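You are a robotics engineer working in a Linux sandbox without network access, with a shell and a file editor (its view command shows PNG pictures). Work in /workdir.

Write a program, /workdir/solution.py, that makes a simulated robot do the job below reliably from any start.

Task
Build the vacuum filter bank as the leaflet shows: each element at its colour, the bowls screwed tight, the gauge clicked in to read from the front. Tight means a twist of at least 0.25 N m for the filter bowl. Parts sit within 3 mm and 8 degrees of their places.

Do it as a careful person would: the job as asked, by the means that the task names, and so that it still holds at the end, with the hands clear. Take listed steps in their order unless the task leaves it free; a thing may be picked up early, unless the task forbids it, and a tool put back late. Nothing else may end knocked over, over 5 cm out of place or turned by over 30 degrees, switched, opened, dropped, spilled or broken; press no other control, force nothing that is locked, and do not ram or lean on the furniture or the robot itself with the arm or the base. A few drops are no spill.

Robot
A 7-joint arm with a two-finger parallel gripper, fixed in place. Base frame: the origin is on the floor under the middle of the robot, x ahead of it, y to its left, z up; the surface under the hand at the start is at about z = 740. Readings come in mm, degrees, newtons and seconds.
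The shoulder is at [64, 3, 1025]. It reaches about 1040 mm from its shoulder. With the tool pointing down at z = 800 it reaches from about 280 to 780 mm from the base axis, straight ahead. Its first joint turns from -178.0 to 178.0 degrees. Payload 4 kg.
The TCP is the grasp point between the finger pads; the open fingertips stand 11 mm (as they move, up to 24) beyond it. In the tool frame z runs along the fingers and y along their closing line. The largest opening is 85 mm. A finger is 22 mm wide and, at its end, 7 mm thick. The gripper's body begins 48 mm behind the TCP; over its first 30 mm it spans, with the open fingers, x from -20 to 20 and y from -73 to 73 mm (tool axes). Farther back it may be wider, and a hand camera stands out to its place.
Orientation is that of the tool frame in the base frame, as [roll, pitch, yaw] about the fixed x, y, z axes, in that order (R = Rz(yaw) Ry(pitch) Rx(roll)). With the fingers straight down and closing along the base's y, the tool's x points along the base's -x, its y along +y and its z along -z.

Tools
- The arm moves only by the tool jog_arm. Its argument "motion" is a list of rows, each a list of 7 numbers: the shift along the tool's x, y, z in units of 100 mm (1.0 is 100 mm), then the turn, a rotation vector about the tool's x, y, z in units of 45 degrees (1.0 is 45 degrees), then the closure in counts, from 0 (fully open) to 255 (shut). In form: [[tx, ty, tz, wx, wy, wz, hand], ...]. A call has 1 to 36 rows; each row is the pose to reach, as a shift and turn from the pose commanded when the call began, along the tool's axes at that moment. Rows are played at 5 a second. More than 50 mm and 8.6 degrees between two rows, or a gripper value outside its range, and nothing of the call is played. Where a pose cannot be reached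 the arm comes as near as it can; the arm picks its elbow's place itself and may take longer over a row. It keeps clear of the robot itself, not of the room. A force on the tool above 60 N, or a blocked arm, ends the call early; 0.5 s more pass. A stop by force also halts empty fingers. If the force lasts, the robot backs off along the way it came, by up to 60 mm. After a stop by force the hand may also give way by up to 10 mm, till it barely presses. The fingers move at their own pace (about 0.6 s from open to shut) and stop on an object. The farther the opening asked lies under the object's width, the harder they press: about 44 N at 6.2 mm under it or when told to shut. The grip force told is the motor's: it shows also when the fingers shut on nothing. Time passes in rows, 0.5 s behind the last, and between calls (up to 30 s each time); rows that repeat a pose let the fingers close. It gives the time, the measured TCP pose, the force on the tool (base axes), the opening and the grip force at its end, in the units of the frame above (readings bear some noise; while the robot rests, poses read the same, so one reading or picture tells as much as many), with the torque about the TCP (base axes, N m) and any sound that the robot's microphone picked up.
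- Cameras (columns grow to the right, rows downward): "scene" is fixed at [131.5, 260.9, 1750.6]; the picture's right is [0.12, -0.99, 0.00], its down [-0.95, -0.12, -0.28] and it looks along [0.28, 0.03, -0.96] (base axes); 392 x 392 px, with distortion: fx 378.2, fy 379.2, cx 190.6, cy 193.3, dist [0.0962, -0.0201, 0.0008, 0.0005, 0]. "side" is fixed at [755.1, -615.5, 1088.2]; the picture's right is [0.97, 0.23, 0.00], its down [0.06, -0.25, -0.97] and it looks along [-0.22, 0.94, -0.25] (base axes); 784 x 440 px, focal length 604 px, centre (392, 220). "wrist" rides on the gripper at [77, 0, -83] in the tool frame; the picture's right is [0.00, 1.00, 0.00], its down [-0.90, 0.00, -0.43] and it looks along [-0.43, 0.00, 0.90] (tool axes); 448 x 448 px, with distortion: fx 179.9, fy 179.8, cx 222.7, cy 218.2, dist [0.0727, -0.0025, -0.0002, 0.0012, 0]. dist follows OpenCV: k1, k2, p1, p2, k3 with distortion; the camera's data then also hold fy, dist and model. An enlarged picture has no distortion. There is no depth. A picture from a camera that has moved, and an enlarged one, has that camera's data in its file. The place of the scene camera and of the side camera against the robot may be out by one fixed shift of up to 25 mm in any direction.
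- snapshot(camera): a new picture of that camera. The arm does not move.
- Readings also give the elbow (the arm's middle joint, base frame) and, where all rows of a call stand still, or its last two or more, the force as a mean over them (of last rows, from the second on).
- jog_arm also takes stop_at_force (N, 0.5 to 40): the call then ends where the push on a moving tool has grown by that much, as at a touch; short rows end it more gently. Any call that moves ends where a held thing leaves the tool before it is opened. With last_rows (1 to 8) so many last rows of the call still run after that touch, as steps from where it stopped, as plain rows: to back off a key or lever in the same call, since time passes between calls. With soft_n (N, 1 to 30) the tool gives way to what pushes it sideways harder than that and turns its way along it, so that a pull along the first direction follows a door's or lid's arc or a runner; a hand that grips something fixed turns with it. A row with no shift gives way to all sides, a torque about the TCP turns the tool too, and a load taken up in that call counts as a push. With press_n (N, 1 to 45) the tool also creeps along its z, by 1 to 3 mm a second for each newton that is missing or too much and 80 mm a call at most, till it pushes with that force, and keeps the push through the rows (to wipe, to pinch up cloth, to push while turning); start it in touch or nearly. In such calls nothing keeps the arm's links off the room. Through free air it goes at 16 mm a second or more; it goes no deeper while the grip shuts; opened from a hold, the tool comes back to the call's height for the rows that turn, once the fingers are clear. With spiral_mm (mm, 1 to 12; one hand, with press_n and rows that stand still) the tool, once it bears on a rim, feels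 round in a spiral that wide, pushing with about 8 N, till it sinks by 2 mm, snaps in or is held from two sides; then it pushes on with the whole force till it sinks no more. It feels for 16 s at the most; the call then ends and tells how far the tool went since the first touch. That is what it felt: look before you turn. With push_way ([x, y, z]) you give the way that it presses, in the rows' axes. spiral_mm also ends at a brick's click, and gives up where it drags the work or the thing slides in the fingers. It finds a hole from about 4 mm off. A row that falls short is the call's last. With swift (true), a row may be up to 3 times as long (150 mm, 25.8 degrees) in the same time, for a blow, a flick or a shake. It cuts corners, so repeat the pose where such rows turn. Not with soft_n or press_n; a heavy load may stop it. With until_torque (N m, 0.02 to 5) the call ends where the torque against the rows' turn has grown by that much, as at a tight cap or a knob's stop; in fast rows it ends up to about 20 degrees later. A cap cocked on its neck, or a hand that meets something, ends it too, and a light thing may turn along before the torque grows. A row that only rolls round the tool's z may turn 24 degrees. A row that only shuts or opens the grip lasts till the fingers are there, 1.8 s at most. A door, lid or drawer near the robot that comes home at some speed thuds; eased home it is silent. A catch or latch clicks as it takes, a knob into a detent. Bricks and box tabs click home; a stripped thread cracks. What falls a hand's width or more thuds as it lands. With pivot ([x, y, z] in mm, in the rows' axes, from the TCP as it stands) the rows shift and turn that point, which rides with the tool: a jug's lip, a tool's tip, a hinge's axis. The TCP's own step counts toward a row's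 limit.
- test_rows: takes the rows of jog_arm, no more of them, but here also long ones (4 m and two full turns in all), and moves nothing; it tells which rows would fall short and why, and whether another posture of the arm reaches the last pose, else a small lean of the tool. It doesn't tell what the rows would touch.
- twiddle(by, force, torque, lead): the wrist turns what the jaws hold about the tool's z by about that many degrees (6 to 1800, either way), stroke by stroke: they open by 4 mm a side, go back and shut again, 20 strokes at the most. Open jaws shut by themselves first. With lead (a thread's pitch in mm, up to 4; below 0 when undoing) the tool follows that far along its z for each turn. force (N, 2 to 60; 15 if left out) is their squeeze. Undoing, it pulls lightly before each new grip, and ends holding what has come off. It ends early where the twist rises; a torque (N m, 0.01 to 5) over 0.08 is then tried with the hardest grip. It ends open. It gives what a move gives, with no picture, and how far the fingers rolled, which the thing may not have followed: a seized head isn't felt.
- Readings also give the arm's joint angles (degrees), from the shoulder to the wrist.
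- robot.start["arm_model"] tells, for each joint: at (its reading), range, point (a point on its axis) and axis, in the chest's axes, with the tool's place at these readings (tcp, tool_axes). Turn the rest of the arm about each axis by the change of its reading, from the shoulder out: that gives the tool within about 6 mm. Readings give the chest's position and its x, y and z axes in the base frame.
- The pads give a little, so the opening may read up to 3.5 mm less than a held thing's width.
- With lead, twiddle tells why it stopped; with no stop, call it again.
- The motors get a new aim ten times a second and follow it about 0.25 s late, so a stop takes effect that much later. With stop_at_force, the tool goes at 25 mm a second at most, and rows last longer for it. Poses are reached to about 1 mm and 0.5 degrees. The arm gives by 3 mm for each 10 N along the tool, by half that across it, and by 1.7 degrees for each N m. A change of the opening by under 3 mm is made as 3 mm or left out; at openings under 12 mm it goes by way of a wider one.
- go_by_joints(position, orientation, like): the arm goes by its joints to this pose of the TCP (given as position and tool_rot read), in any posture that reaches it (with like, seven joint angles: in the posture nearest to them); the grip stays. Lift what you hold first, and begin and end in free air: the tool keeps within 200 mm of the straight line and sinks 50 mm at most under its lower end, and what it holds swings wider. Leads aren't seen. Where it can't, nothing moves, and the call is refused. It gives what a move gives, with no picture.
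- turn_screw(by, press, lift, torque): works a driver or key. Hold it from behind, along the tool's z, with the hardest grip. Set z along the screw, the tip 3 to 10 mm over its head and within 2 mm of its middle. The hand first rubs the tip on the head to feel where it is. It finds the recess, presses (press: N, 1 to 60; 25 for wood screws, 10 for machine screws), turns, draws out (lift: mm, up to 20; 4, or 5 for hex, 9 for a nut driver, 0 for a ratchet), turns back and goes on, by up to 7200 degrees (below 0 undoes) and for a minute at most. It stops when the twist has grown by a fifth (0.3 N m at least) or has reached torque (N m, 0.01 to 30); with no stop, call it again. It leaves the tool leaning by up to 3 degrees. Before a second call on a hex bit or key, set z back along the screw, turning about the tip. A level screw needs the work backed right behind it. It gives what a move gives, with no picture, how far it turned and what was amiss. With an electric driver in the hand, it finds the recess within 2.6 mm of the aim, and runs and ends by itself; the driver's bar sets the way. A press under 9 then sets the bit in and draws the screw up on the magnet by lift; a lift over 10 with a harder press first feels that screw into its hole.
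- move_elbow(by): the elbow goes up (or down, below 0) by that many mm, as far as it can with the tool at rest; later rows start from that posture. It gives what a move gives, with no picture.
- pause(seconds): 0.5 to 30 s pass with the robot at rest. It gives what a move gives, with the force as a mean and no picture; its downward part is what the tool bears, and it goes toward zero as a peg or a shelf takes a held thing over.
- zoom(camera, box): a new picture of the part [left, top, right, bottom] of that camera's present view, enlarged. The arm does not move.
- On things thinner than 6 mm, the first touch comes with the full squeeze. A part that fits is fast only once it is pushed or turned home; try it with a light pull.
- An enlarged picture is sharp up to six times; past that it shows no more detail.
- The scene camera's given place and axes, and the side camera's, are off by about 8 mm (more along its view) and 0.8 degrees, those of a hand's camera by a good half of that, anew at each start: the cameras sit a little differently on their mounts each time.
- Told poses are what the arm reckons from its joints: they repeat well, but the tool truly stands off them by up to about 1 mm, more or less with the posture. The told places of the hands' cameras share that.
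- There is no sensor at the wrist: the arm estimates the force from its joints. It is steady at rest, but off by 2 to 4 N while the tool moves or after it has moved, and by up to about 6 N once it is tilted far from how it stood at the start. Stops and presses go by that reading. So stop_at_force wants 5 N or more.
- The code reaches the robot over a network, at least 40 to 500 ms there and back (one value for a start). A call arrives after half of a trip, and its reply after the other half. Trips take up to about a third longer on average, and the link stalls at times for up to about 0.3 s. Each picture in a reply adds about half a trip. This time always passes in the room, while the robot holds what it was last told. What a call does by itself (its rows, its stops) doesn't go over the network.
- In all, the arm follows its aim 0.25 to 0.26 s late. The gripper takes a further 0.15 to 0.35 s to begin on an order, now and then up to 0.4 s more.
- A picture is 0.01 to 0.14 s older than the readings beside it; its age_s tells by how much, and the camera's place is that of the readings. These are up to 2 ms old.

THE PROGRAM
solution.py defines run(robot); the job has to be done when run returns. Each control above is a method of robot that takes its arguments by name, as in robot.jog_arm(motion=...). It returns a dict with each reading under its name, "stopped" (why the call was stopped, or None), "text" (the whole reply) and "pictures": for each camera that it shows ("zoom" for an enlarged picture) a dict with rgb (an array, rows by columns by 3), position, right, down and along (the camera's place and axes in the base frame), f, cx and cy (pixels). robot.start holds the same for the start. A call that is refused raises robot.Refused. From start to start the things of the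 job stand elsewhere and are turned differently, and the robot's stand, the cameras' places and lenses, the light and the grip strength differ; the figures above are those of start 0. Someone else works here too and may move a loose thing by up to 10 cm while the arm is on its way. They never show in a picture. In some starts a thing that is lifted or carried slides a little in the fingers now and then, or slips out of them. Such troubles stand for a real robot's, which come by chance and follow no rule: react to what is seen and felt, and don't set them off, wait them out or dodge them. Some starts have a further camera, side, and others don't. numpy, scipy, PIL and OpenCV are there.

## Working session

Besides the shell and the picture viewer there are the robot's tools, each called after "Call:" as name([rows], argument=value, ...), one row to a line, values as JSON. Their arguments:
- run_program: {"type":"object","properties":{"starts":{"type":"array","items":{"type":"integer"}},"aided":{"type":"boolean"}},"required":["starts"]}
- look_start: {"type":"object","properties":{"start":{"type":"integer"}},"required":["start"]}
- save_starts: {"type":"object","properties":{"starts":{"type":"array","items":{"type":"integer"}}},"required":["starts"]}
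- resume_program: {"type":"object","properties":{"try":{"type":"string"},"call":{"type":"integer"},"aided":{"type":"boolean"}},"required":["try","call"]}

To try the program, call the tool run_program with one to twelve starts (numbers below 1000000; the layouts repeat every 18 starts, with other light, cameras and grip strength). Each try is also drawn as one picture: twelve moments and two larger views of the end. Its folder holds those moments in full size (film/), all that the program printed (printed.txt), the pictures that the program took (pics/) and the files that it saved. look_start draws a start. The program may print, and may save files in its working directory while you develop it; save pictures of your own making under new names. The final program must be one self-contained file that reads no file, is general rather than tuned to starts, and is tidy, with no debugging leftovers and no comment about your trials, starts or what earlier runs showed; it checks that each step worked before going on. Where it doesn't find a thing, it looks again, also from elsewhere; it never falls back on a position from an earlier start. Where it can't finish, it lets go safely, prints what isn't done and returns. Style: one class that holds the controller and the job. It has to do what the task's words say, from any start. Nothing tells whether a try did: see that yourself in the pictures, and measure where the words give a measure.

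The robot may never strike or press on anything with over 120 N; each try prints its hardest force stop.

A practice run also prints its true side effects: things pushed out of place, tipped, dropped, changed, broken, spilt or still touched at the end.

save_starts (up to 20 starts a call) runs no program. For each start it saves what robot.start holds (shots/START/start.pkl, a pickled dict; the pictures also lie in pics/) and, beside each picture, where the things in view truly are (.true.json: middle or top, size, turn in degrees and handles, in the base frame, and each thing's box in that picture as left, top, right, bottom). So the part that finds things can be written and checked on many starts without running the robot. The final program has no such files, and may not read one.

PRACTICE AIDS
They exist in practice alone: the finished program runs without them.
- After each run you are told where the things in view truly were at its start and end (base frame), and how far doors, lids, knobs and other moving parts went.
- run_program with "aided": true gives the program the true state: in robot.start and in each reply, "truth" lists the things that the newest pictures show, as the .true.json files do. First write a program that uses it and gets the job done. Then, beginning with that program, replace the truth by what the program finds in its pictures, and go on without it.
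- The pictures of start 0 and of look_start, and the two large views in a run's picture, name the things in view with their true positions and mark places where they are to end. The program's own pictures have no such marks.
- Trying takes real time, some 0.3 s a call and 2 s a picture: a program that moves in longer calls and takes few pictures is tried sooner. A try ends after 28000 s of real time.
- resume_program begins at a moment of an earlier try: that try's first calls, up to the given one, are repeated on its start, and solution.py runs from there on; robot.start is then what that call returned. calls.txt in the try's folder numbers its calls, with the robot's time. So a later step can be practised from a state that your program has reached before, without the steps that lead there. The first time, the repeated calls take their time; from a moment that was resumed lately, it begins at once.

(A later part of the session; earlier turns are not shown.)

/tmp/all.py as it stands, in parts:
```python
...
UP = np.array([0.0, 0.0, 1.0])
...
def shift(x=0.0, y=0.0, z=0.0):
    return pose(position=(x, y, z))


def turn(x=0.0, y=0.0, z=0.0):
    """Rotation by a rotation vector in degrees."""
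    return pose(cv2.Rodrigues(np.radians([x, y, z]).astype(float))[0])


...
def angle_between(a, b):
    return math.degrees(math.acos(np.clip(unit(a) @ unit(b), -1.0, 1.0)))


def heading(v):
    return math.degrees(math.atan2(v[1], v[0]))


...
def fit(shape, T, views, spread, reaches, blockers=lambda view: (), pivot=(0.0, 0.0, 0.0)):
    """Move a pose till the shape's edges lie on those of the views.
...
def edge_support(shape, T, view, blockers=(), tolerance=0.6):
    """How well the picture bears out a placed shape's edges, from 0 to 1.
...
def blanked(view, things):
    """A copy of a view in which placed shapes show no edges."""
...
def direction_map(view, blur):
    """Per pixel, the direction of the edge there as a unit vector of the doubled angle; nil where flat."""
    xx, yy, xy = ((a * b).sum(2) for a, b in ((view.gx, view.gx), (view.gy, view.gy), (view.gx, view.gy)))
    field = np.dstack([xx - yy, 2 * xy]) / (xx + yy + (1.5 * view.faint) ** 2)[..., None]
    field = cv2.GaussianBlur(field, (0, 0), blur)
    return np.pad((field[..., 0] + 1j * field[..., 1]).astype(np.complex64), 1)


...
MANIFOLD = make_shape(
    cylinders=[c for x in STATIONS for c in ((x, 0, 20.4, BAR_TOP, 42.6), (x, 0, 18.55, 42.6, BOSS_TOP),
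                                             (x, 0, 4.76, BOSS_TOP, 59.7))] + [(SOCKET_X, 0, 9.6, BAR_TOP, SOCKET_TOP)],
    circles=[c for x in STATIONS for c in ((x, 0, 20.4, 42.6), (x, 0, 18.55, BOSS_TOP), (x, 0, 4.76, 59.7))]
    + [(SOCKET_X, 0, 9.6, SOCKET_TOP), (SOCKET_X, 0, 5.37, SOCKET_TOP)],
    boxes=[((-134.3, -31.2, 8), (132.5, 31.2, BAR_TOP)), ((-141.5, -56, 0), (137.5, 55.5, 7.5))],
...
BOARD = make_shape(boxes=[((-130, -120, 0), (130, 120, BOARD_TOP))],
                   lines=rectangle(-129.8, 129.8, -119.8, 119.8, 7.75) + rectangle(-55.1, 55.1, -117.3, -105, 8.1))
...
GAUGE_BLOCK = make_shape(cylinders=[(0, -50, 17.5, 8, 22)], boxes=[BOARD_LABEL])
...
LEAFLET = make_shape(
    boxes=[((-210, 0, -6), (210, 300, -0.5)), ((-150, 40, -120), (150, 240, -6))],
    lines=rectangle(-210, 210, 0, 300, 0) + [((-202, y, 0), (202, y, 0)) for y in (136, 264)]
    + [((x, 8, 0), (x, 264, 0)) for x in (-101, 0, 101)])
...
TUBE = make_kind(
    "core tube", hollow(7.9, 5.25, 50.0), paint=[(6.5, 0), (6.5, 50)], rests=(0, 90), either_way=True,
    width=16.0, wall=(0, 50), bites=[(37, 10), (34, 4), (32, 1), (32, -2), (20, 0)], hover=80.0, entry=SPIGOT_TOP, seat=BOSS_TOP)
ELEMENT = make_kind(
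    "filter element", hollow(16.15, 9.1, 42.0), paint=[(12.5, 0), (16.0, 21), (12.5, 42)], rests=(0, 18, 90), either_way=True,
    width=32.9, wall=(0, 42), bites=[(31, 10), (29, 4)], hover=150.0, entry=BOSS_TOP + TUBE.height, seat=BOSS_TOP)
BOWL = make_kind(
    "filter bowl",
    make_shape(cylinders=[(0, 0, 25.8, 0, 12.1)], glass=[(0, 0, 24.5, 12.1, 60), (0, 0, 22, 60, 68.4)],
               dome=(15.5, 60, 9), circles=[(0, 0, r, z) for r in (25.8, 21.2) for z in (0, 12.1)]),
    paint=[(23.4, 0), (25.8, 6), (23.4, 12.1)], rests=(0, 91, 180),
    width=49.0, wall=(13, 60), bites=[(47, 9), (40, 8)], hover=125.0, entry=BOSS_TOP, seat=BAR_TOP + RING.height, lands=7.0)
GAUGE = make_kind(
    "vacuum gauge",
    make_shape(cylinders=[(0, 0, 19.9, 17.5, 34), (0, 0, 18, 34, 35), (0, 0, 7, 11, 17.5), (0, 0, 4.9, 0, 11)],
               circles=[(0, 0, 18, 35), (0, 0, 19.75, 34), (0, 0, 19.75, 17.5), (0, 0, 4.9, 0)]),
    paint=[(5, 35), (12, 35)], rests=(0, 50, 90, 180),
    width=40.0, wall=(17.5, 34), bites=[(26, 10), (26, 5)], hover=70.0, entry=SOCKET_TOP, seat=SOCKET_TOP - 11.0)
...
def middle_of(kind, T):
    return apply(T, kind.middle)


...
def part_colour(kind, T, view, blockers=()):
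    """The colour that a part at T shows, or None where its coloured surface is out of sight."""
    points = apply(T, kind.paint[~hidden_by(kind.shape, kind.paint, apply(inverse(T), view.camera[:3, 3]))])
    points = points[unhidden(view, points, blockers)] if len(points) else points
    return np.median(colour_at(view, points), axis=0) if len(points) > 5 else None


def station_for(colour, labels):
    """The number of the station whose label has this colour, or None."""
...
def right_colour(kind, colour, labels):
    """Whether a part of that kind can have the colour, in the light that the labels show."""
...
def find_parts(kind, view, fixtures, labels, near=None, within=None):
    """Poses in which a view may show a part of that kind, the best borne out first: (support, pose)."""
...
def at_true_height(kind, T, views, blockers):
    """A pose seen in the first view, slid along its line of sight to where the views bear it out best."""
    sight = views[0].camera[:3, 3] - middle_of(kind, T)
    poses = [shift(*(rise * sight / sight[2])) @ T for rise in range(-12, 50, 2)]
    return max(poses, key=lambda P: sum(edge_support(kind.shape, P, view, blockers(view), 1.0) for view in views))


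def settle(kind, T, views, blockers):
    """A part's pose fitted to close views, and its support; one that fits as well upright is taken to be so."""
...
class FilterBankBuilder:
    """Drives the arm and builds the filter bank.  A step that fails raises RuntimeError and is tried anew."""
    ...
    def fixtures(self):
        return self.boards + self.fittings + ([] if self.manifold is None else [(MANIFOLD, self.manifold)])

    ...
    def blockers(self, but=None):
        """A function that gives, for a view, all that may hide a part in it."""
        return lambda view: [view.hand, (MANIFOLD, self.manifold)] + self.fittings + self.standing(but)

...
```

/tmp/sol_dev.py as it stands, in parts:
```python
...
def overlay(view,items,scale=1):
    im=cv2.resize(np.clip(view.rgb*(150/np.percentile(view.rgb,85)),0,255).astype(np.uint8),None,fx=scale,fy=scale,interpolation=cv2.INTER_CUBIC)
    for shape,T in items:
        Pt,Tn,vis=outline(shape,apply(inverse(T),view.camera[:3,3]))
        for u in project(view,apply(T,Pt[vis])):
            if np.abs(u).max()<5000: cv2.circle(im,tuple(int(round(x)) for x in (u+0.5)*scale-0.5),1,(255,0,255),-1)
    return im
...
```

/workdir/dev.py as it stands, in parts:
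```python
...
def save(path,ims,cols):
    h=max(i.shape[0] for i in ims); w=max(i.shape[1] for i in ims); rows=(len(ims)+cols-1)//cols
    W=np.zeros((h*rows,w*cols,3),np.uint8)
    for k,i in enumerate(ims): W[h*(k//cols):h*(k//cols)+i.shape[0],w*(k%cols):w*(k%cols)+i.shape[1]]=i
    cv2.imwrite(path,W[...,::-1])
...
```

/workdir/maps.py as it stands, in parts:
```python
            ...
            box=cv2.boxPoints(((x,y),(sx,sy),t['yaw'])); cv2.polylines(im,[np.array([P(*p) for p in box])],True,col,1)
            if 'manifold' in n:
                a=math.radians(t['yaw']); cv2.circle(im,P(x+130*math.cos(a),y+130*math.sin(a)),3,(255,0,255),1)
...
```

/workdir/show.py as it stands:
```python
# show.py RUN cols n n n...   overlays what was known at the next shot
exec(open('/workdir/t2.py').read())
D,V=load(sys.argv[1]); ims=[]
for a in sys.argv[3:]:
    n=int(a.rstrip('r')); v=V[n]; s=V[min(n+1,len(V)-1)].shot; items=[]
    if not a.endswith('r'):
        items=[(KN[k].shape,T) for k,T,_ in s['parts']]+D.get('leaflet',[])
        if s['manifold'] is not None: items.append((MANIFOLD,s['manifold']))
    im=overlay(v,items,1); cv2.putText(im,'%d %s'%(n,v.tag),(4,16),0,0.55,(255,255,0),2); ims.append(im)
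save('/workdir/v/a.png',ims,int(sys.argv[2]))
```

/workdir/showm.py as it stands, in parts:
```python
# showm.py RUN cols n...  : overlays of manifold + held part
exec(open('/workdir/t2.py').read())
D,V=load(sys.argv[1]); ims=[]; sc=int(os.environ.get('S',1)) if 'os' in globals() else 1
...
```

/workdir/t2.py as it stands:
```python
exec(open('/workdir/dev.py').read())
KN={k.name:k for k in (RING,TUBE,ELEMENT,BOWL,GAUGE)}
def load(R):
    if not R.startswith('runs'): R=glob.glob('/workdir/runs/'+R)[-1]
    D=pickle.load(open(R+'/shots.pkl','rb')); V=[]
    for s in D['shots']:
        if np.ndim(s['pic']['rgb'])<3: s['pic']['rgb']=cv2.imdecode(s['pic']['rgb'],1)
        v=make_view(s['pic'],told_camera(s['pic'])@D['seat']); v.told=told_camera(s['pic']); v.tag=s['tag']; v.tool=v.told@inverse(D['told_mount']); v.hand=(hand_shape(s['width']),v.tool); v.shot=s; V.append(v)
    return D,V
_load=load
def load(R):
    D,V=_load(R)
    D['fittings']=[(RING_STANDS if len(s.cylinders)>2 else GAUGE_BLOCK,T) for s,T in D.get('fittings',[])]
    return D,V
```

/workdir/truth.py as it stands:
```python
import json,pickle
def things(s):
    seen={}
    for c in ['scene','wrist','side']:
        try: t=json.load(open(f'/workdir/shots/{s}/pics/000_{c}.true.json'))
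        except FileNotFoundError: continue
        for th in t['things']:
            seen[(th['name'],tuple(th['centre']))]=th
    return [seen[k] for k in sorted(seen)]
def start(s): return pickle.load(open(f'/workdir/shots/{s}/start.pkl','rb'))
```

View /workdir/v/a.png

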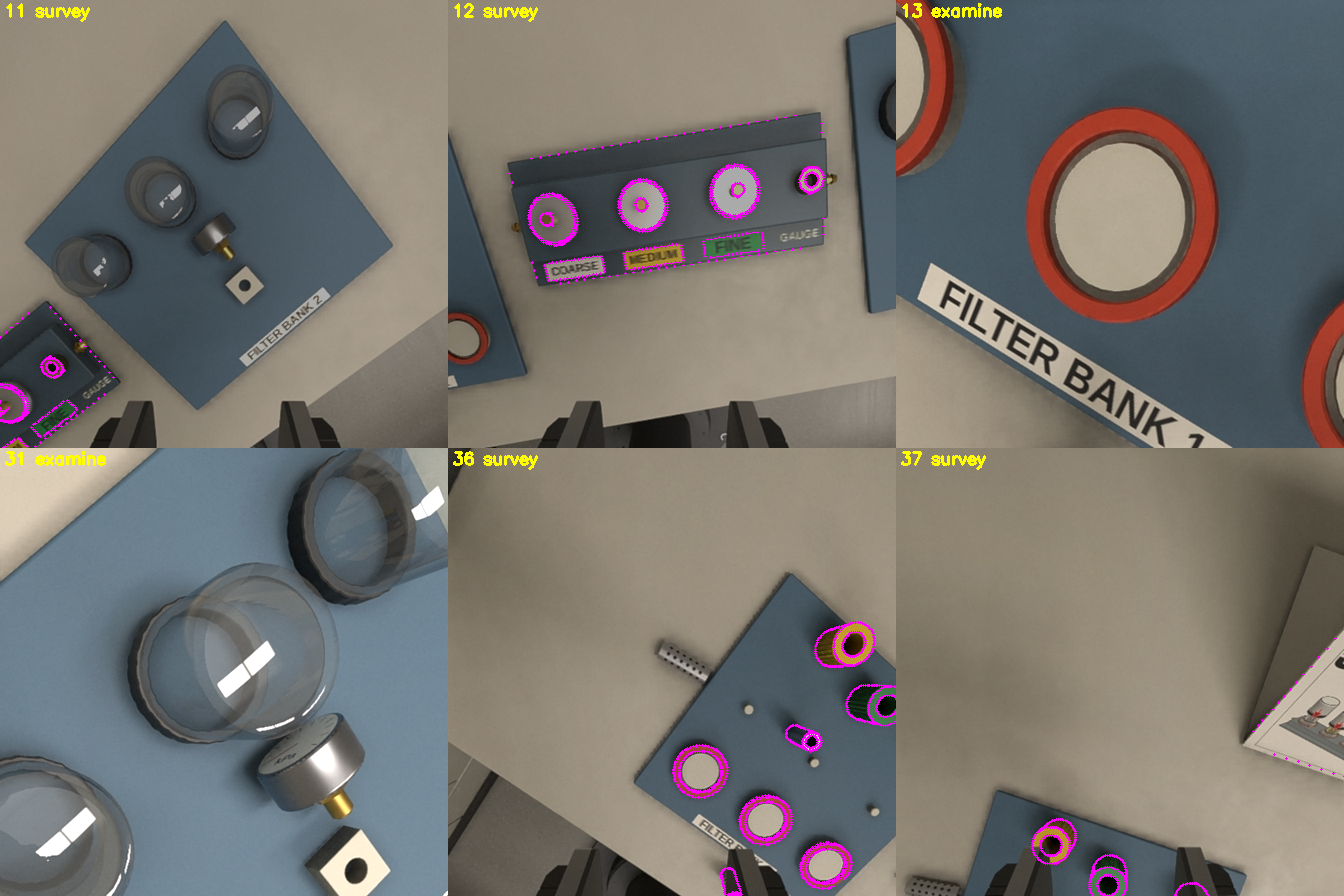

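```bash
cd /workdir && cat > /tmp/g.py <<'X'
exec(open('/workdir/t2.py').read())
import time
D,V=load('040_start7')
fix=D['boards']+D['fittings']+[(MANIFOLD,D['manifold'])]
fix=[(BOARD,T) for _,T in D['boards']]+D['fittings']+[(MANIFOLD,D['manifold'])]
for n,kind in ((11,GAUGE),(31,GAUGE),(10,TUBE),(36,TUBE)):
    v=V[n]
    t=time.time(); r=find_parts(kind,v,fix,D['labels'])
    print(n,kind.name,'%.1fs'%(time.time()-t))
    for s,T in r[:6]: print('  ',round(s,2),middle_of(kind,T).round(),round(angle_between(T[:3,2],UP)),round(heading(T[:3,2])))
v=V[11]; ims=[]
for yaw in range(0,360,45):
    T=shift(708,65,768)@turn(z=yaw)@turn(y=92)@shift(*-GAUGE.middle)
    T=fit(GAUGE.shape,T,[v],(4,4,2,4,4,6),(3,2,1.5,1),lambda _:[v.hand],GAUGE.middle)
    c=part_colour(GAUGE,T,v,[v.hand])
    print(yaw,round(edge_support(GAUGE.shape,T,v,[v.hand]),2),middle_of(GAUGE,T).round(),round(heading(T[:3,2])),c,right_colour(GAUGE,c,D['labels']))
print(D['labels'])
X
python3 /tmp/g.py
```

```text
11 vacuum gauge 3.0s
   0.54 [741. 113. 765.] 0 61
   0.49 [749. 127. 765.] 50 -120
   0.45 [741. 124. 764.] 45 -86
   0.45 [797.  56. 767.] 0 -140
   0.43 [816.  62. 764.] 48 -157
   0.42 [818.  55. 764.] 53 172
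31 vacuum gauge 1.2s
   0.67 [709.  64. 766.] 91 46
   0.42 [685. 172. 768.] 0 171
   0.41 [740. 120. 776.] 180 -66
   0.34 [799.  65. 773.] 180 -41
   0.3 [794.  73. 772.] 89 -43
   0.3 [794.  72. 767.] 92 -77
10 core tube 1.1s
   0.82 [257. 544. 771.] 0 145
   0.67 [179. 393. 764.] 0 54
   0.53 [408. 390. 778.] 94 41
   0.51 [418. 400. 779.] 85 44
   0.41 [386. 384. 758.] 88 40
   0.4 [273. 517. 773.] 0 28
36 core tube 0.7s
   0.81 [257. 544. 771.] 0 -121
   0.56 [167. 453. 755.] 104 138
   0.35 [156. 620. 747.] 87 143
   0.31 [141. 635. 765.] 0 -119
   0.24 [204. 578. 773.] 0 59
   0.13 [270. 423. 755.] 93 20
0 0.08 [708.  66. 768.] 1 None True
45 0.45 [708.  65. 768.] 46 None True
90 0.07 [709.  66. 768.] 86 None True
135 0.22 [708.  65. 768.] 137 None True
180 0.08 [710.  66. 768.] 179 None True
225 0.26 [709.  64. 769.] -134 None True
270 0.09 [709.  65. 768.] -90 None True
315 0.25 [708.  66. 769.] -52 None True
[[220.35718  209.00952  188.54834 ]
 [238.67578  193.7959    56.36084 ]
 [ 88.981445 156.3606    98.67969 ]]
```

```bash
cd /workdir && cat > /tmp/g.py <<'X'
exec(open('/workdir/t2.py').read())
import time
D,V=load('040_start7')
fix=[(BOARD,T) for _,T in D['boards']]+D['fittings']+[(MANIFOLD,D['manifold'])]
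parts=[(KN[k].shape,T) for k,T,_ in V[36].shot['parts']]
ims=[]
for n,kind in ((11,GAUGE),(10,TUBE),(36,TUBE),(37,TUBE),(40,TUBE)):
    known=D['leaflet']+[f for f in D['fittings'] if not(kind is GAUGE and f[0] is GAUGE_BLOCK)]+[(MANIFOLD,D['manifold'])]+parts
    v=blanked(V[n],known)
    t=time.time(); r=find_parts(kind,v,fix,D['labels'])
    print(n,kind.name,'%.1fs'%(time.time()-t))
    for s,T in r[:4]: print('  ',round(s,2),middle_of(kind,T).round(),round(angle_between(T[:3,2],UP)),round(heading(T[:3,2])))
    ims.append(overlay(V[n],[(kind.shape,T) for s,T in r[:2]],1))
    f=np.abs(direction_map(v,1.2)[1:-1,1:-1]); ims.append(np.dstack([np.clip(f*400,0,255).astype(np.uint8)]*3))
save('v/a.png',ims,4)
X
python3 /tmp/g.py
```

```text
11 vacuum gauge 4.4s
   0.34 [706.  67. 769.] 91 47
   0.29 [842.  73. 768.] 84 49
   0.29 [698.  75. 767.] 90 -135
   0.24 [666.  44. 763.] 50 -9
10 core tube 0.9s
   0.54 [274. 516. 772.] 0 64
   0.36 [160. 626. 764.] 0 4
   0.33 [165. 626. 747.] 97 131
   0.28 [222. 570. 773.] 0 -104
36 core tube 0.9s
   0.36 [197. 638. 748.] 87 46
   0.35 [156. 620. 747.] 87 143
   0.35 [ 95. 393. 748.] 97 138
   0.34 [151. 588. 748.] 89 51
37 core tube 0.8s
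   0.44 [250. 659. 756.] 99 47
   0.27 [374. 540. 756.] 97 62
   0.23 [166. 625. 747.] 88 131
   0.17 [275. 672. 765.] 0 157
40 core tube 0.3s
   0.36 [267. 661. 756.] 87 136
   0.27 [262. 643. 774.] 0 -68
   0.22 [185. 637. 765.] 0 47
   0.22 [283. 622. 757.] 91 87
```

View /workdir/v/a.png

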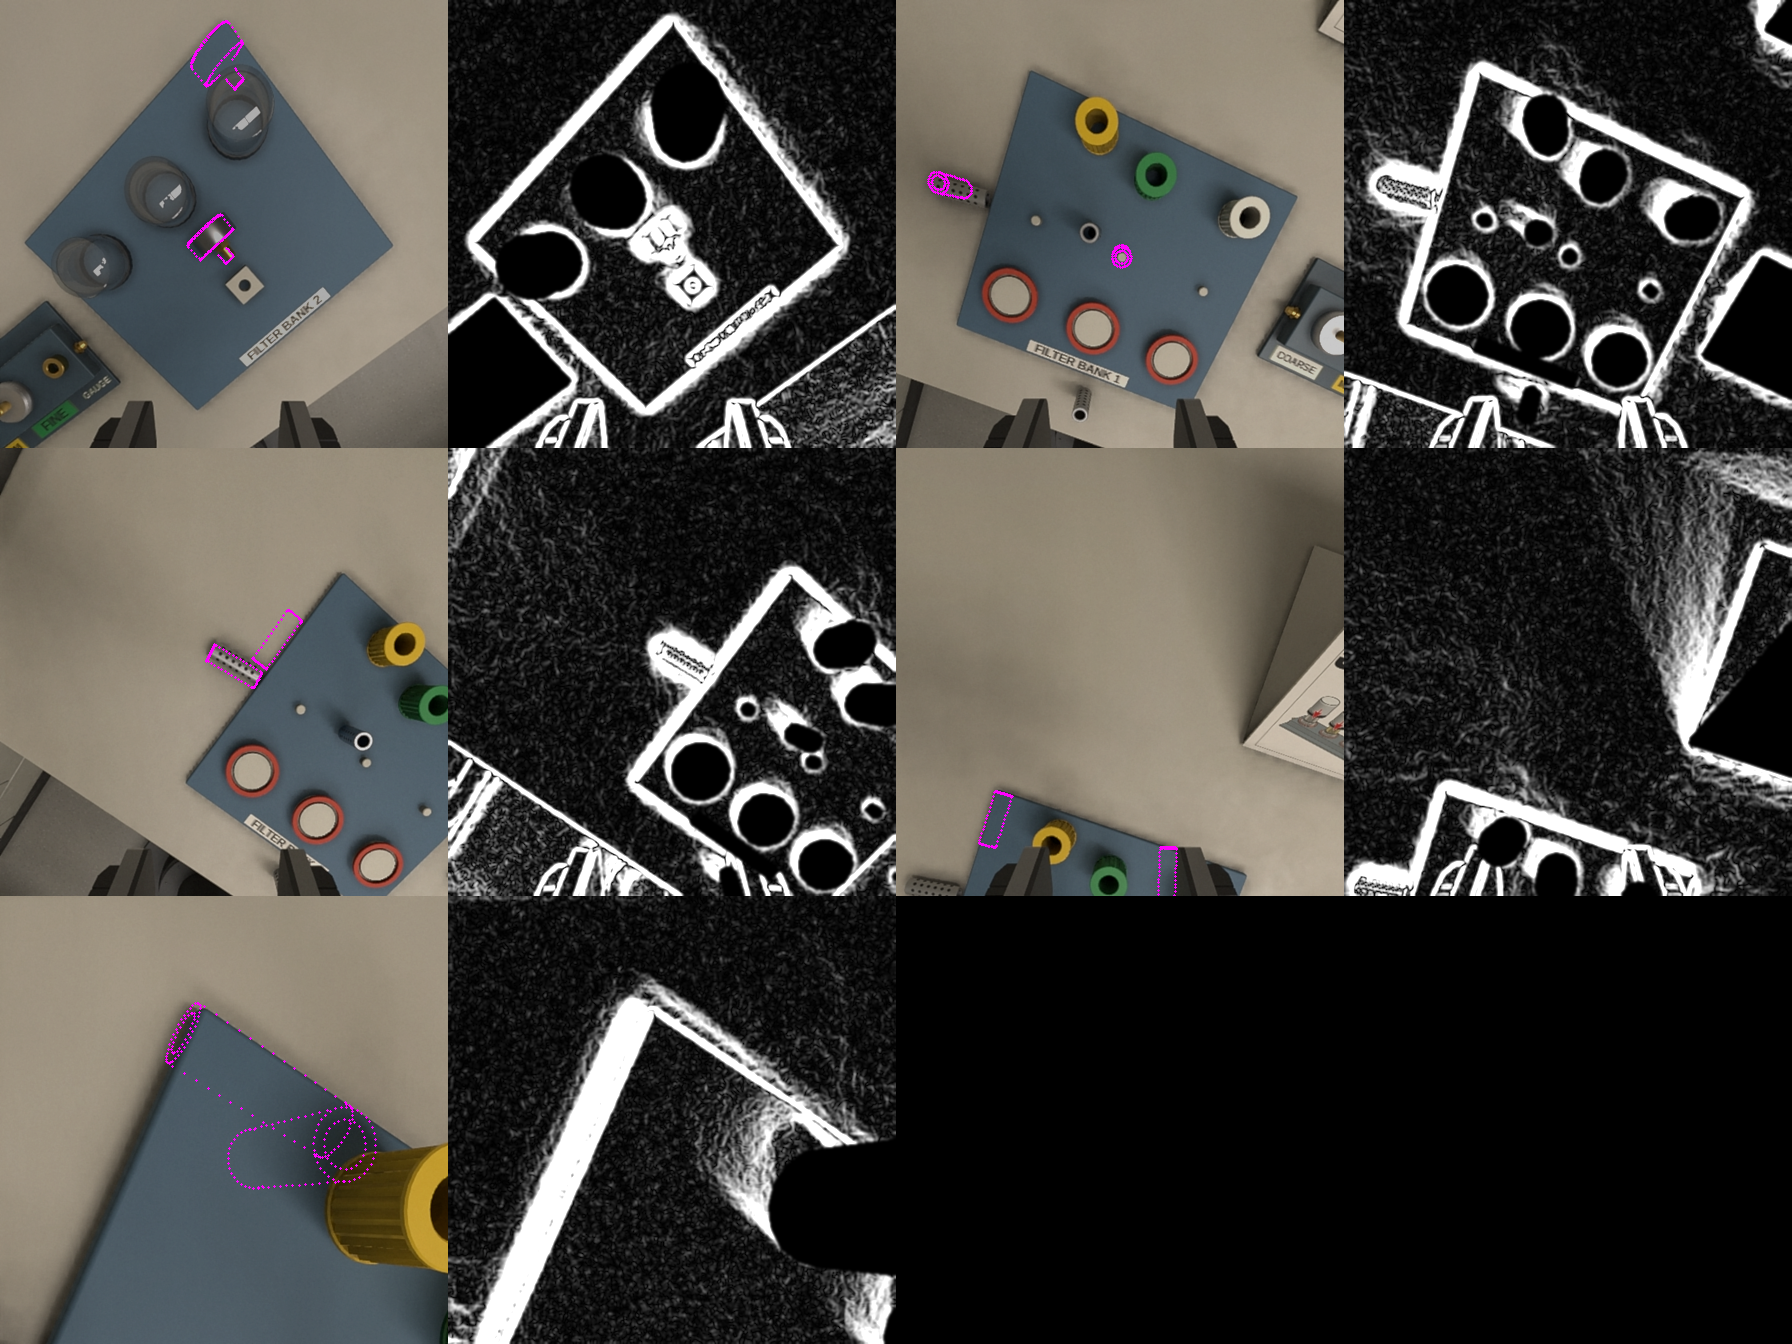

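```bash
cd /workdir && grep -v "confirm\|track\| hold \|ref moved\|print:\|twist by" runs/040_start1/log.txt | sed -n '/filter bowl 1/,/filter bowl 2/p' | cut -c1-200 | head -40; python3 show.py 040_start1 4 88r 89r 90r 91r 96r 97r 104r 105r
```

```text
[ 773 c295 #86] == install filter bowl 1
[ 773 c295 #86] grip filter bowl at [ 505. -579.  748.] stance [-52, 727, 807, 0, -15, -2] lean 15 w 49.0 False 0.2s
[ 792 c303 #88] set_down filter bowl
[ 802 c307 #89]    ! [578.9, -328.6, 799.7] F [-0.3, -1.4, 0.5] w 48.8 stopped in row 12: TOUCH
[ 812 c313 #91] examine filter bowl [ 581. -332.  774.] -> None
[ 812 c313 #91] grip filter bowl at [ 491. -495.  748.] stance [-49, 657, 807, 0, 0, 4] lean 0 w 49.0 True 0.1s
[ 842 c325 #94]    ! [471.0, -162.5, 840.6] F [0.8, -1.3, -0.1] w 48.8 stopped in row 9: TOUCH
[ 842 c325 #94] lower filter bowl calls 3 at [0.1, 0.1, -4.9]
[ 926 c350 #94]    ! [470.7, -163.1, 830.3] F [2.2, -0.8, 0.2] w 48.8 stopped in row 4: the torque grew by the amount asked; the commanded pose is now the measured one
[ 929 c353 #94]    ! [470.8, -163.0, 830.3] F [3.2, -0.9, -1.1] w 48.4 stopped in row 2: the torque grew by the amount asked; the commanded pose is now the measured one
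[ 929 c353 #94] screwed 1088.8
[ 933 c355 #94] == install filter bowl 2
[1164 c447 #115] measure filter bowl 1 True 0.5 [0.1, -0.0, -0.1] [-0.5, -0.0, 0.0]
[1166 c449 #116] measure vacuum gauge 3 True 0.72 [0.0, -0.0, -0.0] [-0.8, 0.1, 0.0]
[1168 c451 #117] measure filter bowl 2 True 0.53 [0.0, -0.1, 0.4] [-0.2, -0.1, 0.0]
```

View /workdir/v/a.png

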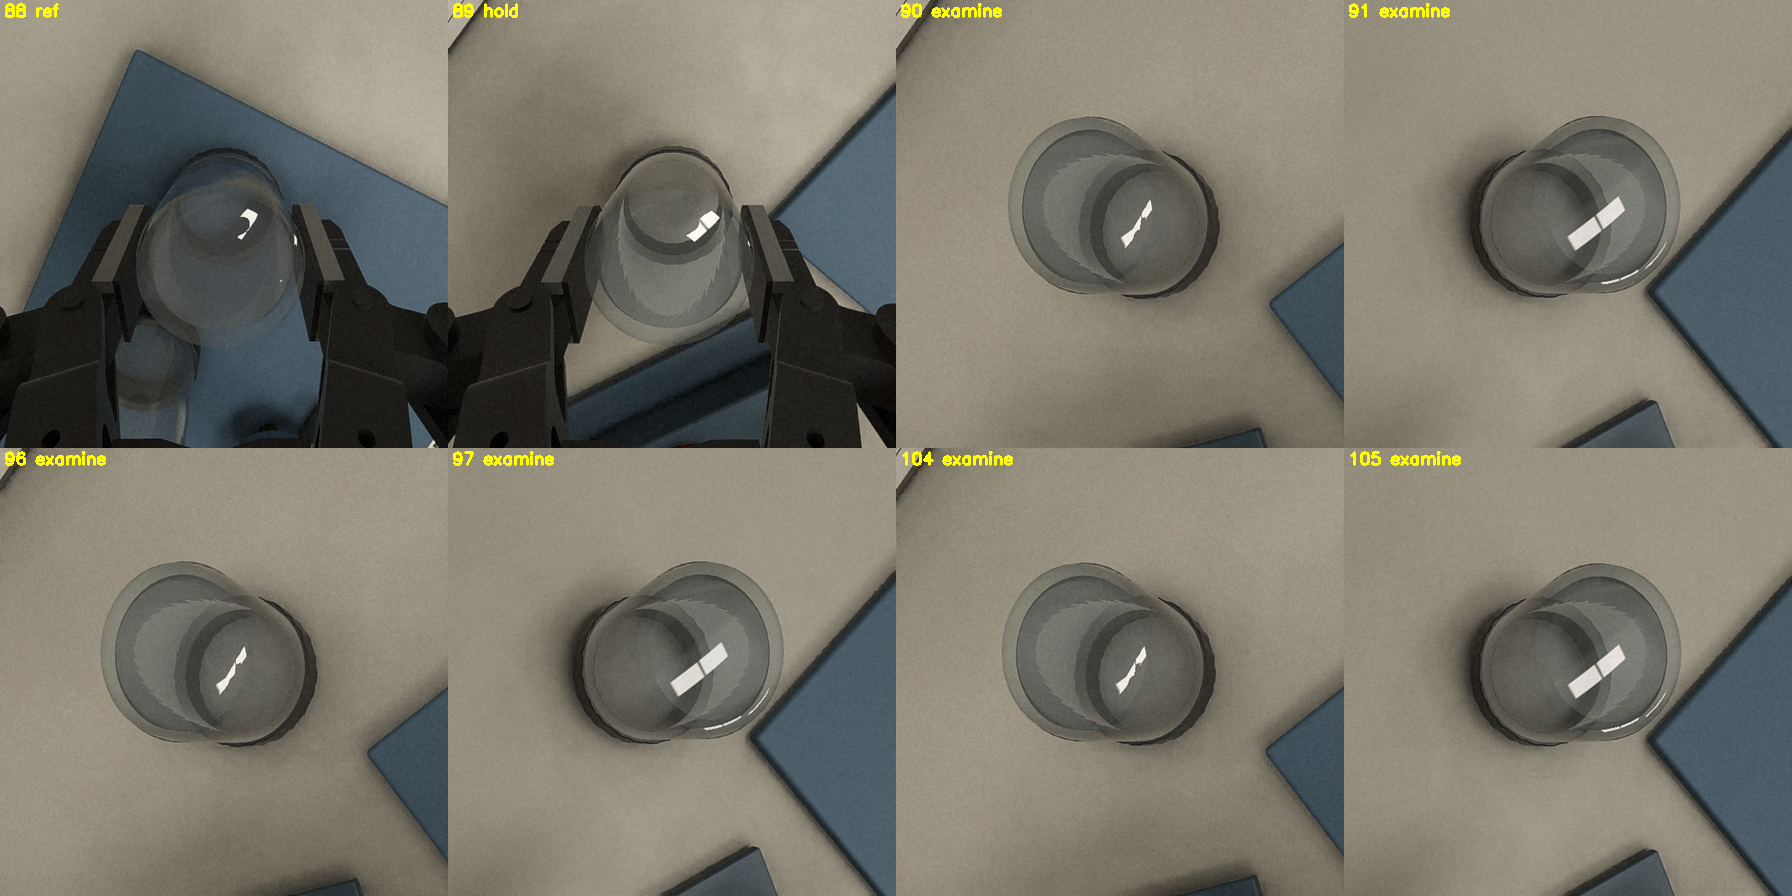

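```bash
cd /workdir && cat > rep.py <<'X'
exec(open('/workdir/t2.py').read())
exec(open('/workdir/truth.py').read())
import time
def fake(D,V,n,s=10):
    b=FilterBankBuilder(Record(start=start(s),Refused=Exception)); sh=V[n].shot
    b.manifold=sh['manifold']; b.labels=D['labels']; b.boards=[(BOARD,T) for _,T in sh['boards']]; b.fittings=D['fittings'][:len(b.boards)]; b.leaflet=[(LEAFLET,T) for _,T in D['leaflet']]
    b.parts=[Record(kind=KN[k],pose=T,placed=p,station=None,support=.7,dial_read=False,mishaps=0) for k,T,p in sh['parts']]
    b.mount=sh['mount']; b.n=n
    def look(*a,**k): b.n+=1; return V[b.n-1]
    b.look=look
    return b
X
cat > /tmp/g.py <<'X'
exec(open('/workdir/rep.py').read())
D,V=load('040_start1')
ims=[]
for n in (90,96,104):
    b=fake(D,V,n); views=V[n:n+2]; bl=b.blockers(); kind=BOWL
    S=find_parts(kind,views[0],b.fixtures(),b.labels,np.array([581,-332,774.]),30.)[:5]
    for s,T in S:
        Q,q=settle(kind,at_true_height(kind,T,views,bl),views,bl)
        print(n,round(s,2),middle_of(kind,T).round(),round(angle_between(T[:3,2],UP)),'->',round(q,2),middle_of(kind,Q).round(1),round(angle_between(Q[:3,2],UP)),[round(edge_support(kind.shape,Q,v,bl(v),.5),2) for v in views],[ (part_colour(kind,Q,v,bl(v))/b.labels[0]).round(2) for v in views])
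    Q,q=settle(kind,at_true_height(kind,S[0][1],views,bl),views,bl)
    ims+=[overlay(v,[(kind.shape,Q)],2) for v in views]
save('v/a.png',ims[:2],2)
X
python3 /tmp/g.py
```

```text
90 0.69 [ 581. -331.  775.] 0 -> 0.66 [ 581.  -331.4  774.2] 0 [0.63, 0.7] [array([0.53, 0.52, 0.53], dtype=float32), array([0.61, 0.62, 0.62], dtype=float32)]
90 0.19 [ 569. -351.  767.] 93 -> 0.2 [ 562.4 -354.9  792.4] 94 [0.18, 0.22] [array([0.63, 0.63, 0.64], dtype=float32), array([0.69, 0.71, 0.71], dtype=float32)]
96 0.68 [ 581. -331.  775.] 0 -> 0.65 [ 581.1 -331.2  774.2] 0 [0.65, 0.66] [array([0.53, 0.53, 0.53], dtype=float32), array([0.66, 0.65, 0.66], dtype=float32)]
96 0.18 [ 568. -351.  766.] 94 -> 0.18 [ 567.9 -350.4  765.7] 94 [0.18, 0.17] [array([0.55, 0.56, 0.57], dtype=float32), array([0.63, 0.64, 0.63], dtype=float32)]
104 0.67 [ 581. -331.  774.] 0 -> 0.66 [ 580.9 -331.   774.2] 0 [0.64, 0.67] [array([0.52, 0.51, 0.52], dtype=float32), array([0.58, 0.57, 0.59], dtype=float32)]
104 0.18 [ 568. -350.  767.] 92 -> 0.19 [ 562.2 -355.1  794.2] 92 [0.17, 0.2] [array([0.62, 0.63, 0.61], dtype=float32), array([0.66, 0.66, 0.67], dtype=float32)]
```

```bash
cd /workdir && grep -v "print:\|twist by" runs/040_start6/log.txt | sed -n '/install filter bowl 0/,/set_down filter bowl/p' | cut -c1-200 | head -20; grep -v "confirm\|track\| hold \|ref moved\|print:\|twist by" runs/040_start9/log.txt | cut -c1-190 | head -70; python3 show.py 040_start6 3 84 85 86r 87 88r 33r
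```

```text
[ 721 c270 #85] == install filter bowl 0
[ 721 c270 #85] grip filter bowl at [735.  96. 748.] stance [8, 682, 807, 0, 0, 2] lean 0 w 49.0 True 0.1s
[ 727 c272 #86] confirm 0.58 [0.1, -1.1, -0.0]
[ 737 c275 #86] !! TROUBLE in install : the jaws did not shut on the filter bowl
[ 742 c278 #86] == install filter bowl 0
[ 742 c278 #86] grip filter bowl at [799.  40. 748.] stance [3, 737, 807, 2, -15, 6] lean 15 w 49.0 False 0.2s
[ 744 c280 #87] confirm 0.59 [0.5, -1.0, 0.0]
[ 754 c284 #88] ref moved [-0.03, 0.51, 0.03] w 49.3 44.9
[ 757 c285 #88] set_down filter bowl
[   0 c0 #-1] unfold
[  78 c18 #7] seat [3.1, -0.6, -4.6] [-0.0, -0.3, 0.1] manifold [410.2, -195.1, 739.9] [0.1, 0.1, 90.0]
[  80 c20 #8] jaws -0.23
[  88 c23 #9]    q [29, -48, 23, 119, 46, 101, -78] [-75, 253, 1121, 0, -28, -1]
[  88 c24 #10] unfold
[ 105 c29 #11] leaflet [(array([ 162., -261.]), 89)]
[ 137 c37 #14]    q [-33, 21, -38, 137, -25, 31, 55] [27, 267, 867, 24, -9, 9]
[ 137 c38 #15] unfold
[ 148 c42 #16] examine seal ring [338. 204. 761.] -> ([337.6, 203.6, 760.5], 'tilt', 0.0, 0.84, None, False)
[ 159 c46 #18] examine seal ring [335. 119. 762.] -> ([334.7, 118.8, 760.5], 'tilt', 0.0, 0.89, None, False)
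[ 169 c50 #20] examine seal ring [331.  33. 758.] -> ([331.8, 33.9, 760.5], 'tilt', 0.0, 0.82, None, False)
[ 182 c54 #22] examine core tube [415. 159. 771.] -> ([414.3, 159.1, 773.0], 'tilt', 0.0, 0.73, None, False)
[ 192 c58 #24] examine core tube [556. -72. 762.] -> ([554.7, -71.7, 765.0], 'tilt', 0.0, 0.73, None, False)
[ 204 c62 #26] examine core tube [234. 138. 764.] -> ([235.2, 137.0, 765.0], 'tilt', 0.0, 0.69, None, False)
[ 218 c66 #28] examine filter element [480. 113. 769.] -> ([480.8, 113.8, 769.0], 'tilt', 0.0, 0.75, 2, False)
[ 229 c70 #30] examine filter element [483.  55. 772.] -> ([484.5, 54.7, 769.0], 'tilt', 0.0, 0.74, 0, False)
[ 247 c74 #32] examine filter bowl [ 435. -585.  776.] -> ([435.2, -585.6, 772.6], 'tilt', 91.2, 0.61, None, False)
[ 252 c76 #33] examine filter bowl [ 447. -500.  785.] -> None
[ 259 c80 #35] examine filter bowl [ 453. -418.  780.] -> ([453.0, -414.5, 782.2], 'tilt', 0.0, 0.62, None, False)
[ 280 c84 #37] examine vacuum gauge [ 347. -499.  764.] -> ([348.3, -499.4, 769.1], 'tilt', 0.0, 0.86, None, -89.8)
[ 300 c92 #41] examine filter element [ 185. -258.  756.] -> None
[ 305 c94 #42] examine filter element [299.  -5. 764.] -> None
[ 309 c96 #43] examine filter element [ 298. -381.  764.] -> None
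[ 322 c100 #45] examine filter bowl [ 403. -486.  782.] -> ([401.5, -486.4, 782.2], 'tilt', 0.0, 0.62, None, False)
[ 344 c107 #48]    q [92, 40, 61, 116, -17, 35, 0] [33, 415, 862, -24, -9, -7]
[ 344 c108 #49] examine filter element [482. 238. 770.] -> None
[ 350 c110 #50] examine filter element [178. 318. 757.] -> None
[ 354 c112 #51] examine filter element [190. 435. 757.] -> None
[ 377 c120 #55] examine filter element [ 708. -358.  755.] -> None
[ 383 c122 #56] examine filter element [499.   5. 764.] -> None
[ 387 c124 #57] examine filter element [ 500. -390.  764.] -> None
[ 421 c135 #62] examine filter element [172. 422. 756.] -> None
[ 427 c136 #62]    q [10, 44, -62, 117, 24, 34, -5] [70, 399, 862, 23, -10, 6]
[ 427 c137 #63] unfold
[ 439 c141 #64] examine filter element [172. 464. 757.] -> None
[ 439 c141 #64] survey: boards [(False, array([ 399., -499.])), (False, array([401., 117.]))] lacking [0, 0, 1, 0, 0]
[ 439 c141 #64] checkpoint 141 seal ring
[ 439 c141 #64] == install seal ring 0
[ 439 c141 #64] grip seal ring at [338. 204. 758.] stance [41, 358, 778, -28, 15, -28] lean 0.0 w 9.0 True 0.0s
[ 486 c162 #69] measure seal ring 0 True 0.66 [0.4, -0.2, -0.3] [0.1, 0.3, -0.0]
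[ 486 c162 #69] == install seal ring 1
[ 486 c162 #69] grip seal ring at [335. 119. 758.] stance [18, 317, 778, 26, 18, 35] lean 0.0 w 9.0 True 0.0s
[ 528 c180 #73]    ! [410.7, -219.5, 796.8] F [0.0, 1.0, 0.9] w 43.5 stopped in row 15: TOUCH
[ 529 c182 #74] measure seal ring 1 True 0.55 [0.1, 0.1, -0.8] [0.1, 0.5, -0.0]
[ 529 c182 #74] == install seal ring 2
[ 529 c182 #74] grip seal ring at [332.  34. 758.] stance [2, 293, 778, 25, 20, 39] lean 0.0 w 9.0 True 0.0s
[ 568 c200 #78]    ! [409.2, -142.6, 796.7] F [0.5, 1.4, 1.3] w 43.5 stopped in row 15: TOUCH
[ 569 c202 #79] measure seal ring 2 False 0.44 [0.1, 0.1, -0.9] [-1.2, -0.5, 0.0]
[ 582 c208 #80] measure seal ring 2 True 0.77 [0.2, -0.4, 0.1] [0.2, 0.3, -0.0]
[ 582 c208 #80] checkpoint 208 core tube
[ 582 c208 #80] == install core tube 0
[ 582 c208 #80] grip core tube at [414. 159. 748.] stance [24, 388, 799, 0, 0, 7] lean 0 w 16.0 True 0.3s
[ 614 c222 #84]    ! [411.2, -296.5, 836.7] F [-0.1, -0.3, 0.8] w 15.9 stopped in row 16: TOUCH
[ 614 c222 #84] lower core tube calls 3 at [0.3, -0.2, -0.5]
[ 618 c225 #85] measure core tube 0 True 0.7 [-0.0, 0.0, -0.6] [0.0, 0.3, -0.0]
[ 618 c225 #85] == install core tube 1
[ 618 c225 #85] grip core tube at [555. -72. 740.] stance [-8, 500, 791, 0, 0, 1] lean 0 w 16.0 True 0.2s
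[ 648 c239 #89]    ! [411.6, -220.4, 836.7] F [-0.2, 0.0, 1.7] w 14.8 stopped in row 15: TOUCH
[ 648 c239 #89] lower core tube calls 3 at [0.4, 0.6, -0.6]
[ 652 c242 #90] measure core tube 1 True 0.7 [-0.2, -0.0, -1.1] [0.2, -0.2, 0.0]
[ 652 c242 #90] == install core tube 2
[ 652 c242 #90] grip core tube at [235. 137. 740.] stance [38, 230, 790, 1, 30, -1] lean 30 w 16.0 False 0.4s
[ 669 c249 #92] set_down core tube
[ 679 c253 #93]    ! [476.7, 207.2, 797.1] F [0.7, 1.3, 0.4] w 15.1 stopped in row 14: TOUCH
[ 690 c259 #95] examine core tube [470. 205. 773.] -> ([469.7, 204.6, 773.0], 'tilt', 0.0, 0.77, None, False)
[ 690 c259 #95] grip core tube at [470. 205. 748.] stance [27, 458, 799, 0, 0, -5] lean 0 w 16.0 True 0.2s
[ 723 c273 #99] lower core tube calls 3 at [0.4, 0.4, 0.2]
[ 727 c276 #100] measure core tube 2 True 0.68 [-0.1, 0.1, 0.4] [-0.0, -0.8, 0.0]
[ 727 c276 #100] checkpoint 276 filter element
[ 727 c276 #100] == install filter element 0
```

View /workdir/v/a.png

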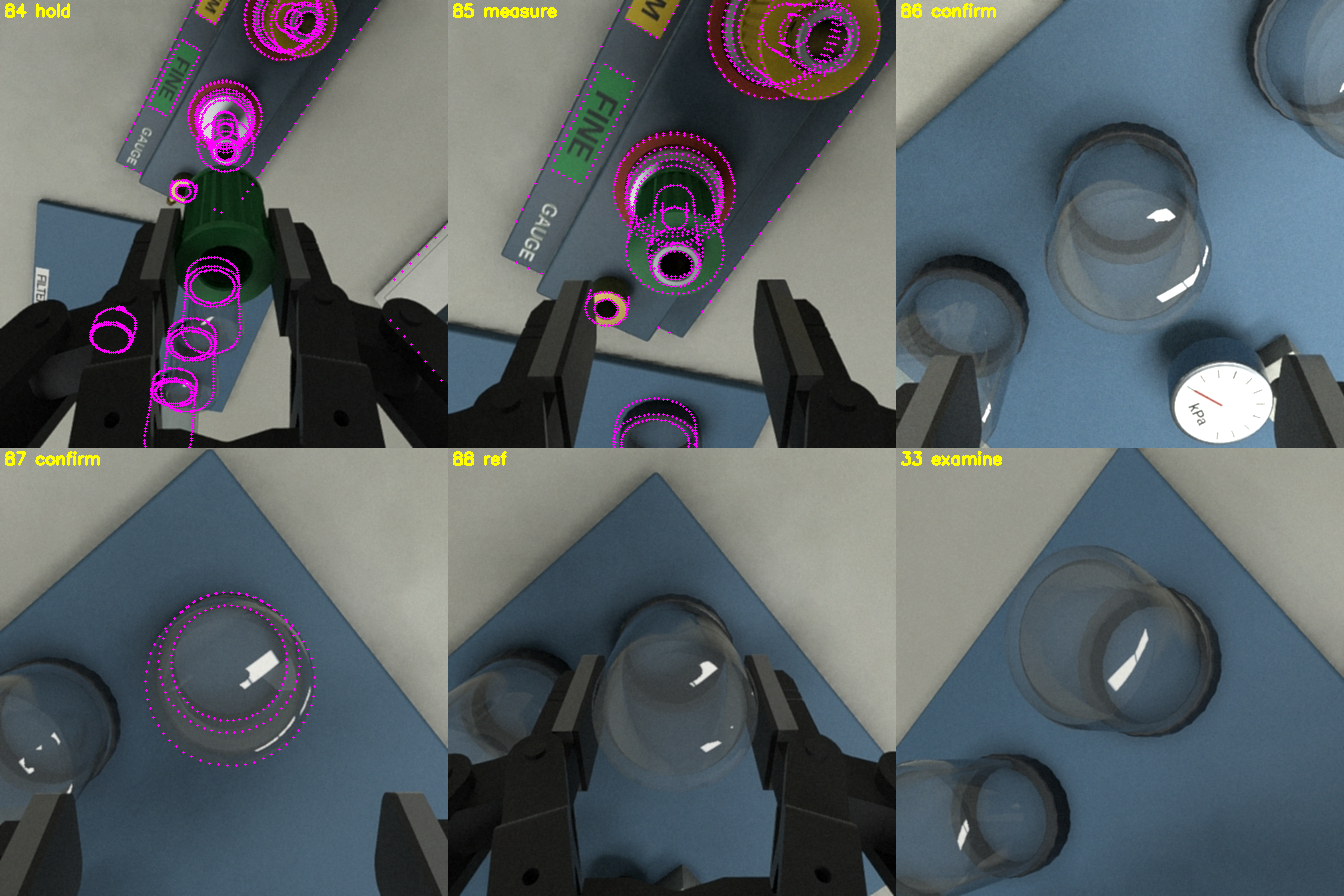

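```bash
cd /workdir && grep "examine" runs/040_start6/log.txt | tail -5 | cut -c1-200; cat > /tmp/g.py <<'X'
exec(open('/workdir/rep.py').read())
D,V=load('040_start9')
ims=[]
for n in (48,):
    b=fake(D,V,n); views=V[n:n+2]; bl=b.blockers(); kind=ELEMENT
    S=find_parts(kind,views[0],b.fixtures(),b.labels,np.array([482,238,774.]),30.)[:5]
    print(b.labels)
    for s,T in S:
        Q,q=settle(kind,at_true_height(kind,T,views,bl),views,bl)
        cs=[part_colour(kind,Q,v,bl(v)) for v in views]
        print(n,round(s,2),middle_of(kind,T).round(),round(angle_between(T[:3,2],UP)),'->',round(q,2),middle_of(kind,Q).round(1),round(angle_between(Q[:3,2],UP)),cs,[station_for(c,b.labels) for c in cs])
    ims+=[overlay(v,[],1) for v in views]
ims+=[overlay(V[k],[],1) for k in (12,33)]
save('v/a.png',ims,4)
X
python3 /tmp/g.py
```

```text
[ 263 c80 #38] examine vacuum gauge [668.  47. 764.] -> ([669.1, 46.3, 766.0], 'tilt', 3.1, 0.71, None, -142.9)
[ 635 c238 #77] examine filter element [369. 487. 769.] -> ([369.3, 489.3, 769.0], 'tilt', 0.0, 0.69, 1, False)
[ 776 c295 #91] examine filter bowl [734. -38. 782.] -> ([733.8, -36.8, 782.2], 'tilt', 0.0, 0.58, None, False)
[1069 c393 #101] examine filter bowl [762. 101. 777.] -> ([764.7, 103.4, 782.2], 'tilt', 0.0, 0.62, None, False)
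[1108 c410 #106] examine filter bowl [708. 139. 782.] -> ([707.4, 140.3, 782.2], 'tilt', 0.0, 0.6, None, False)
[[137.95728  145.14893  144.89746 ]
 [124.171875 113.19678   53.557373]
 [ 40.161133  83.26099   60.208496]]
48 0.42 [502. 220. 760.] 85 -> 0.29 [502.3 221.8 756.1] 85 [array([52.375   , 60.628906, 62.128906], dtype=float32), array([58.945312, 76.59375 , 41.085938], dtype=float32)] [0, 1]
48 0.28 [482. 253. 760.] 90 -> 0.26 [482.2 252.4 762.3] 90 [array([109.48828 , 108.375   ,  48.302734], dtype=float32), array([79.81836, 76.58594, 52.1416 ], dtype=float32)] [1, 1]
48 0.23 [503. 220. 764.] 96 -> 0.3 [503.  224.3 749.3] 85 [array([51.99414, 60.23047, 61.65625], dtype=float32), array([144.2461  , 123.75391 ,  42.835938], dtype=float32)] [0, 1]
48 0.21 [486. 240. 763.] 90 -> 0.24 [485.7 240.4 762.6] 87 [array([48.69336, 61.97461, 54.61914], dtype=float32), array([63.86328 , 63.21875 , 47.171875], dtype=float32)] [2, 1]
48 0.2 [508. 235. 770.] 0 -> 0.18 [508.8 238.9 758.7] 0 [array([79.83496 , 74.0332  , 70.640625], dtype=float32), array([102.14209 , 102.93213 ,  80.109375], dtype=float32)] [0, 1]
```

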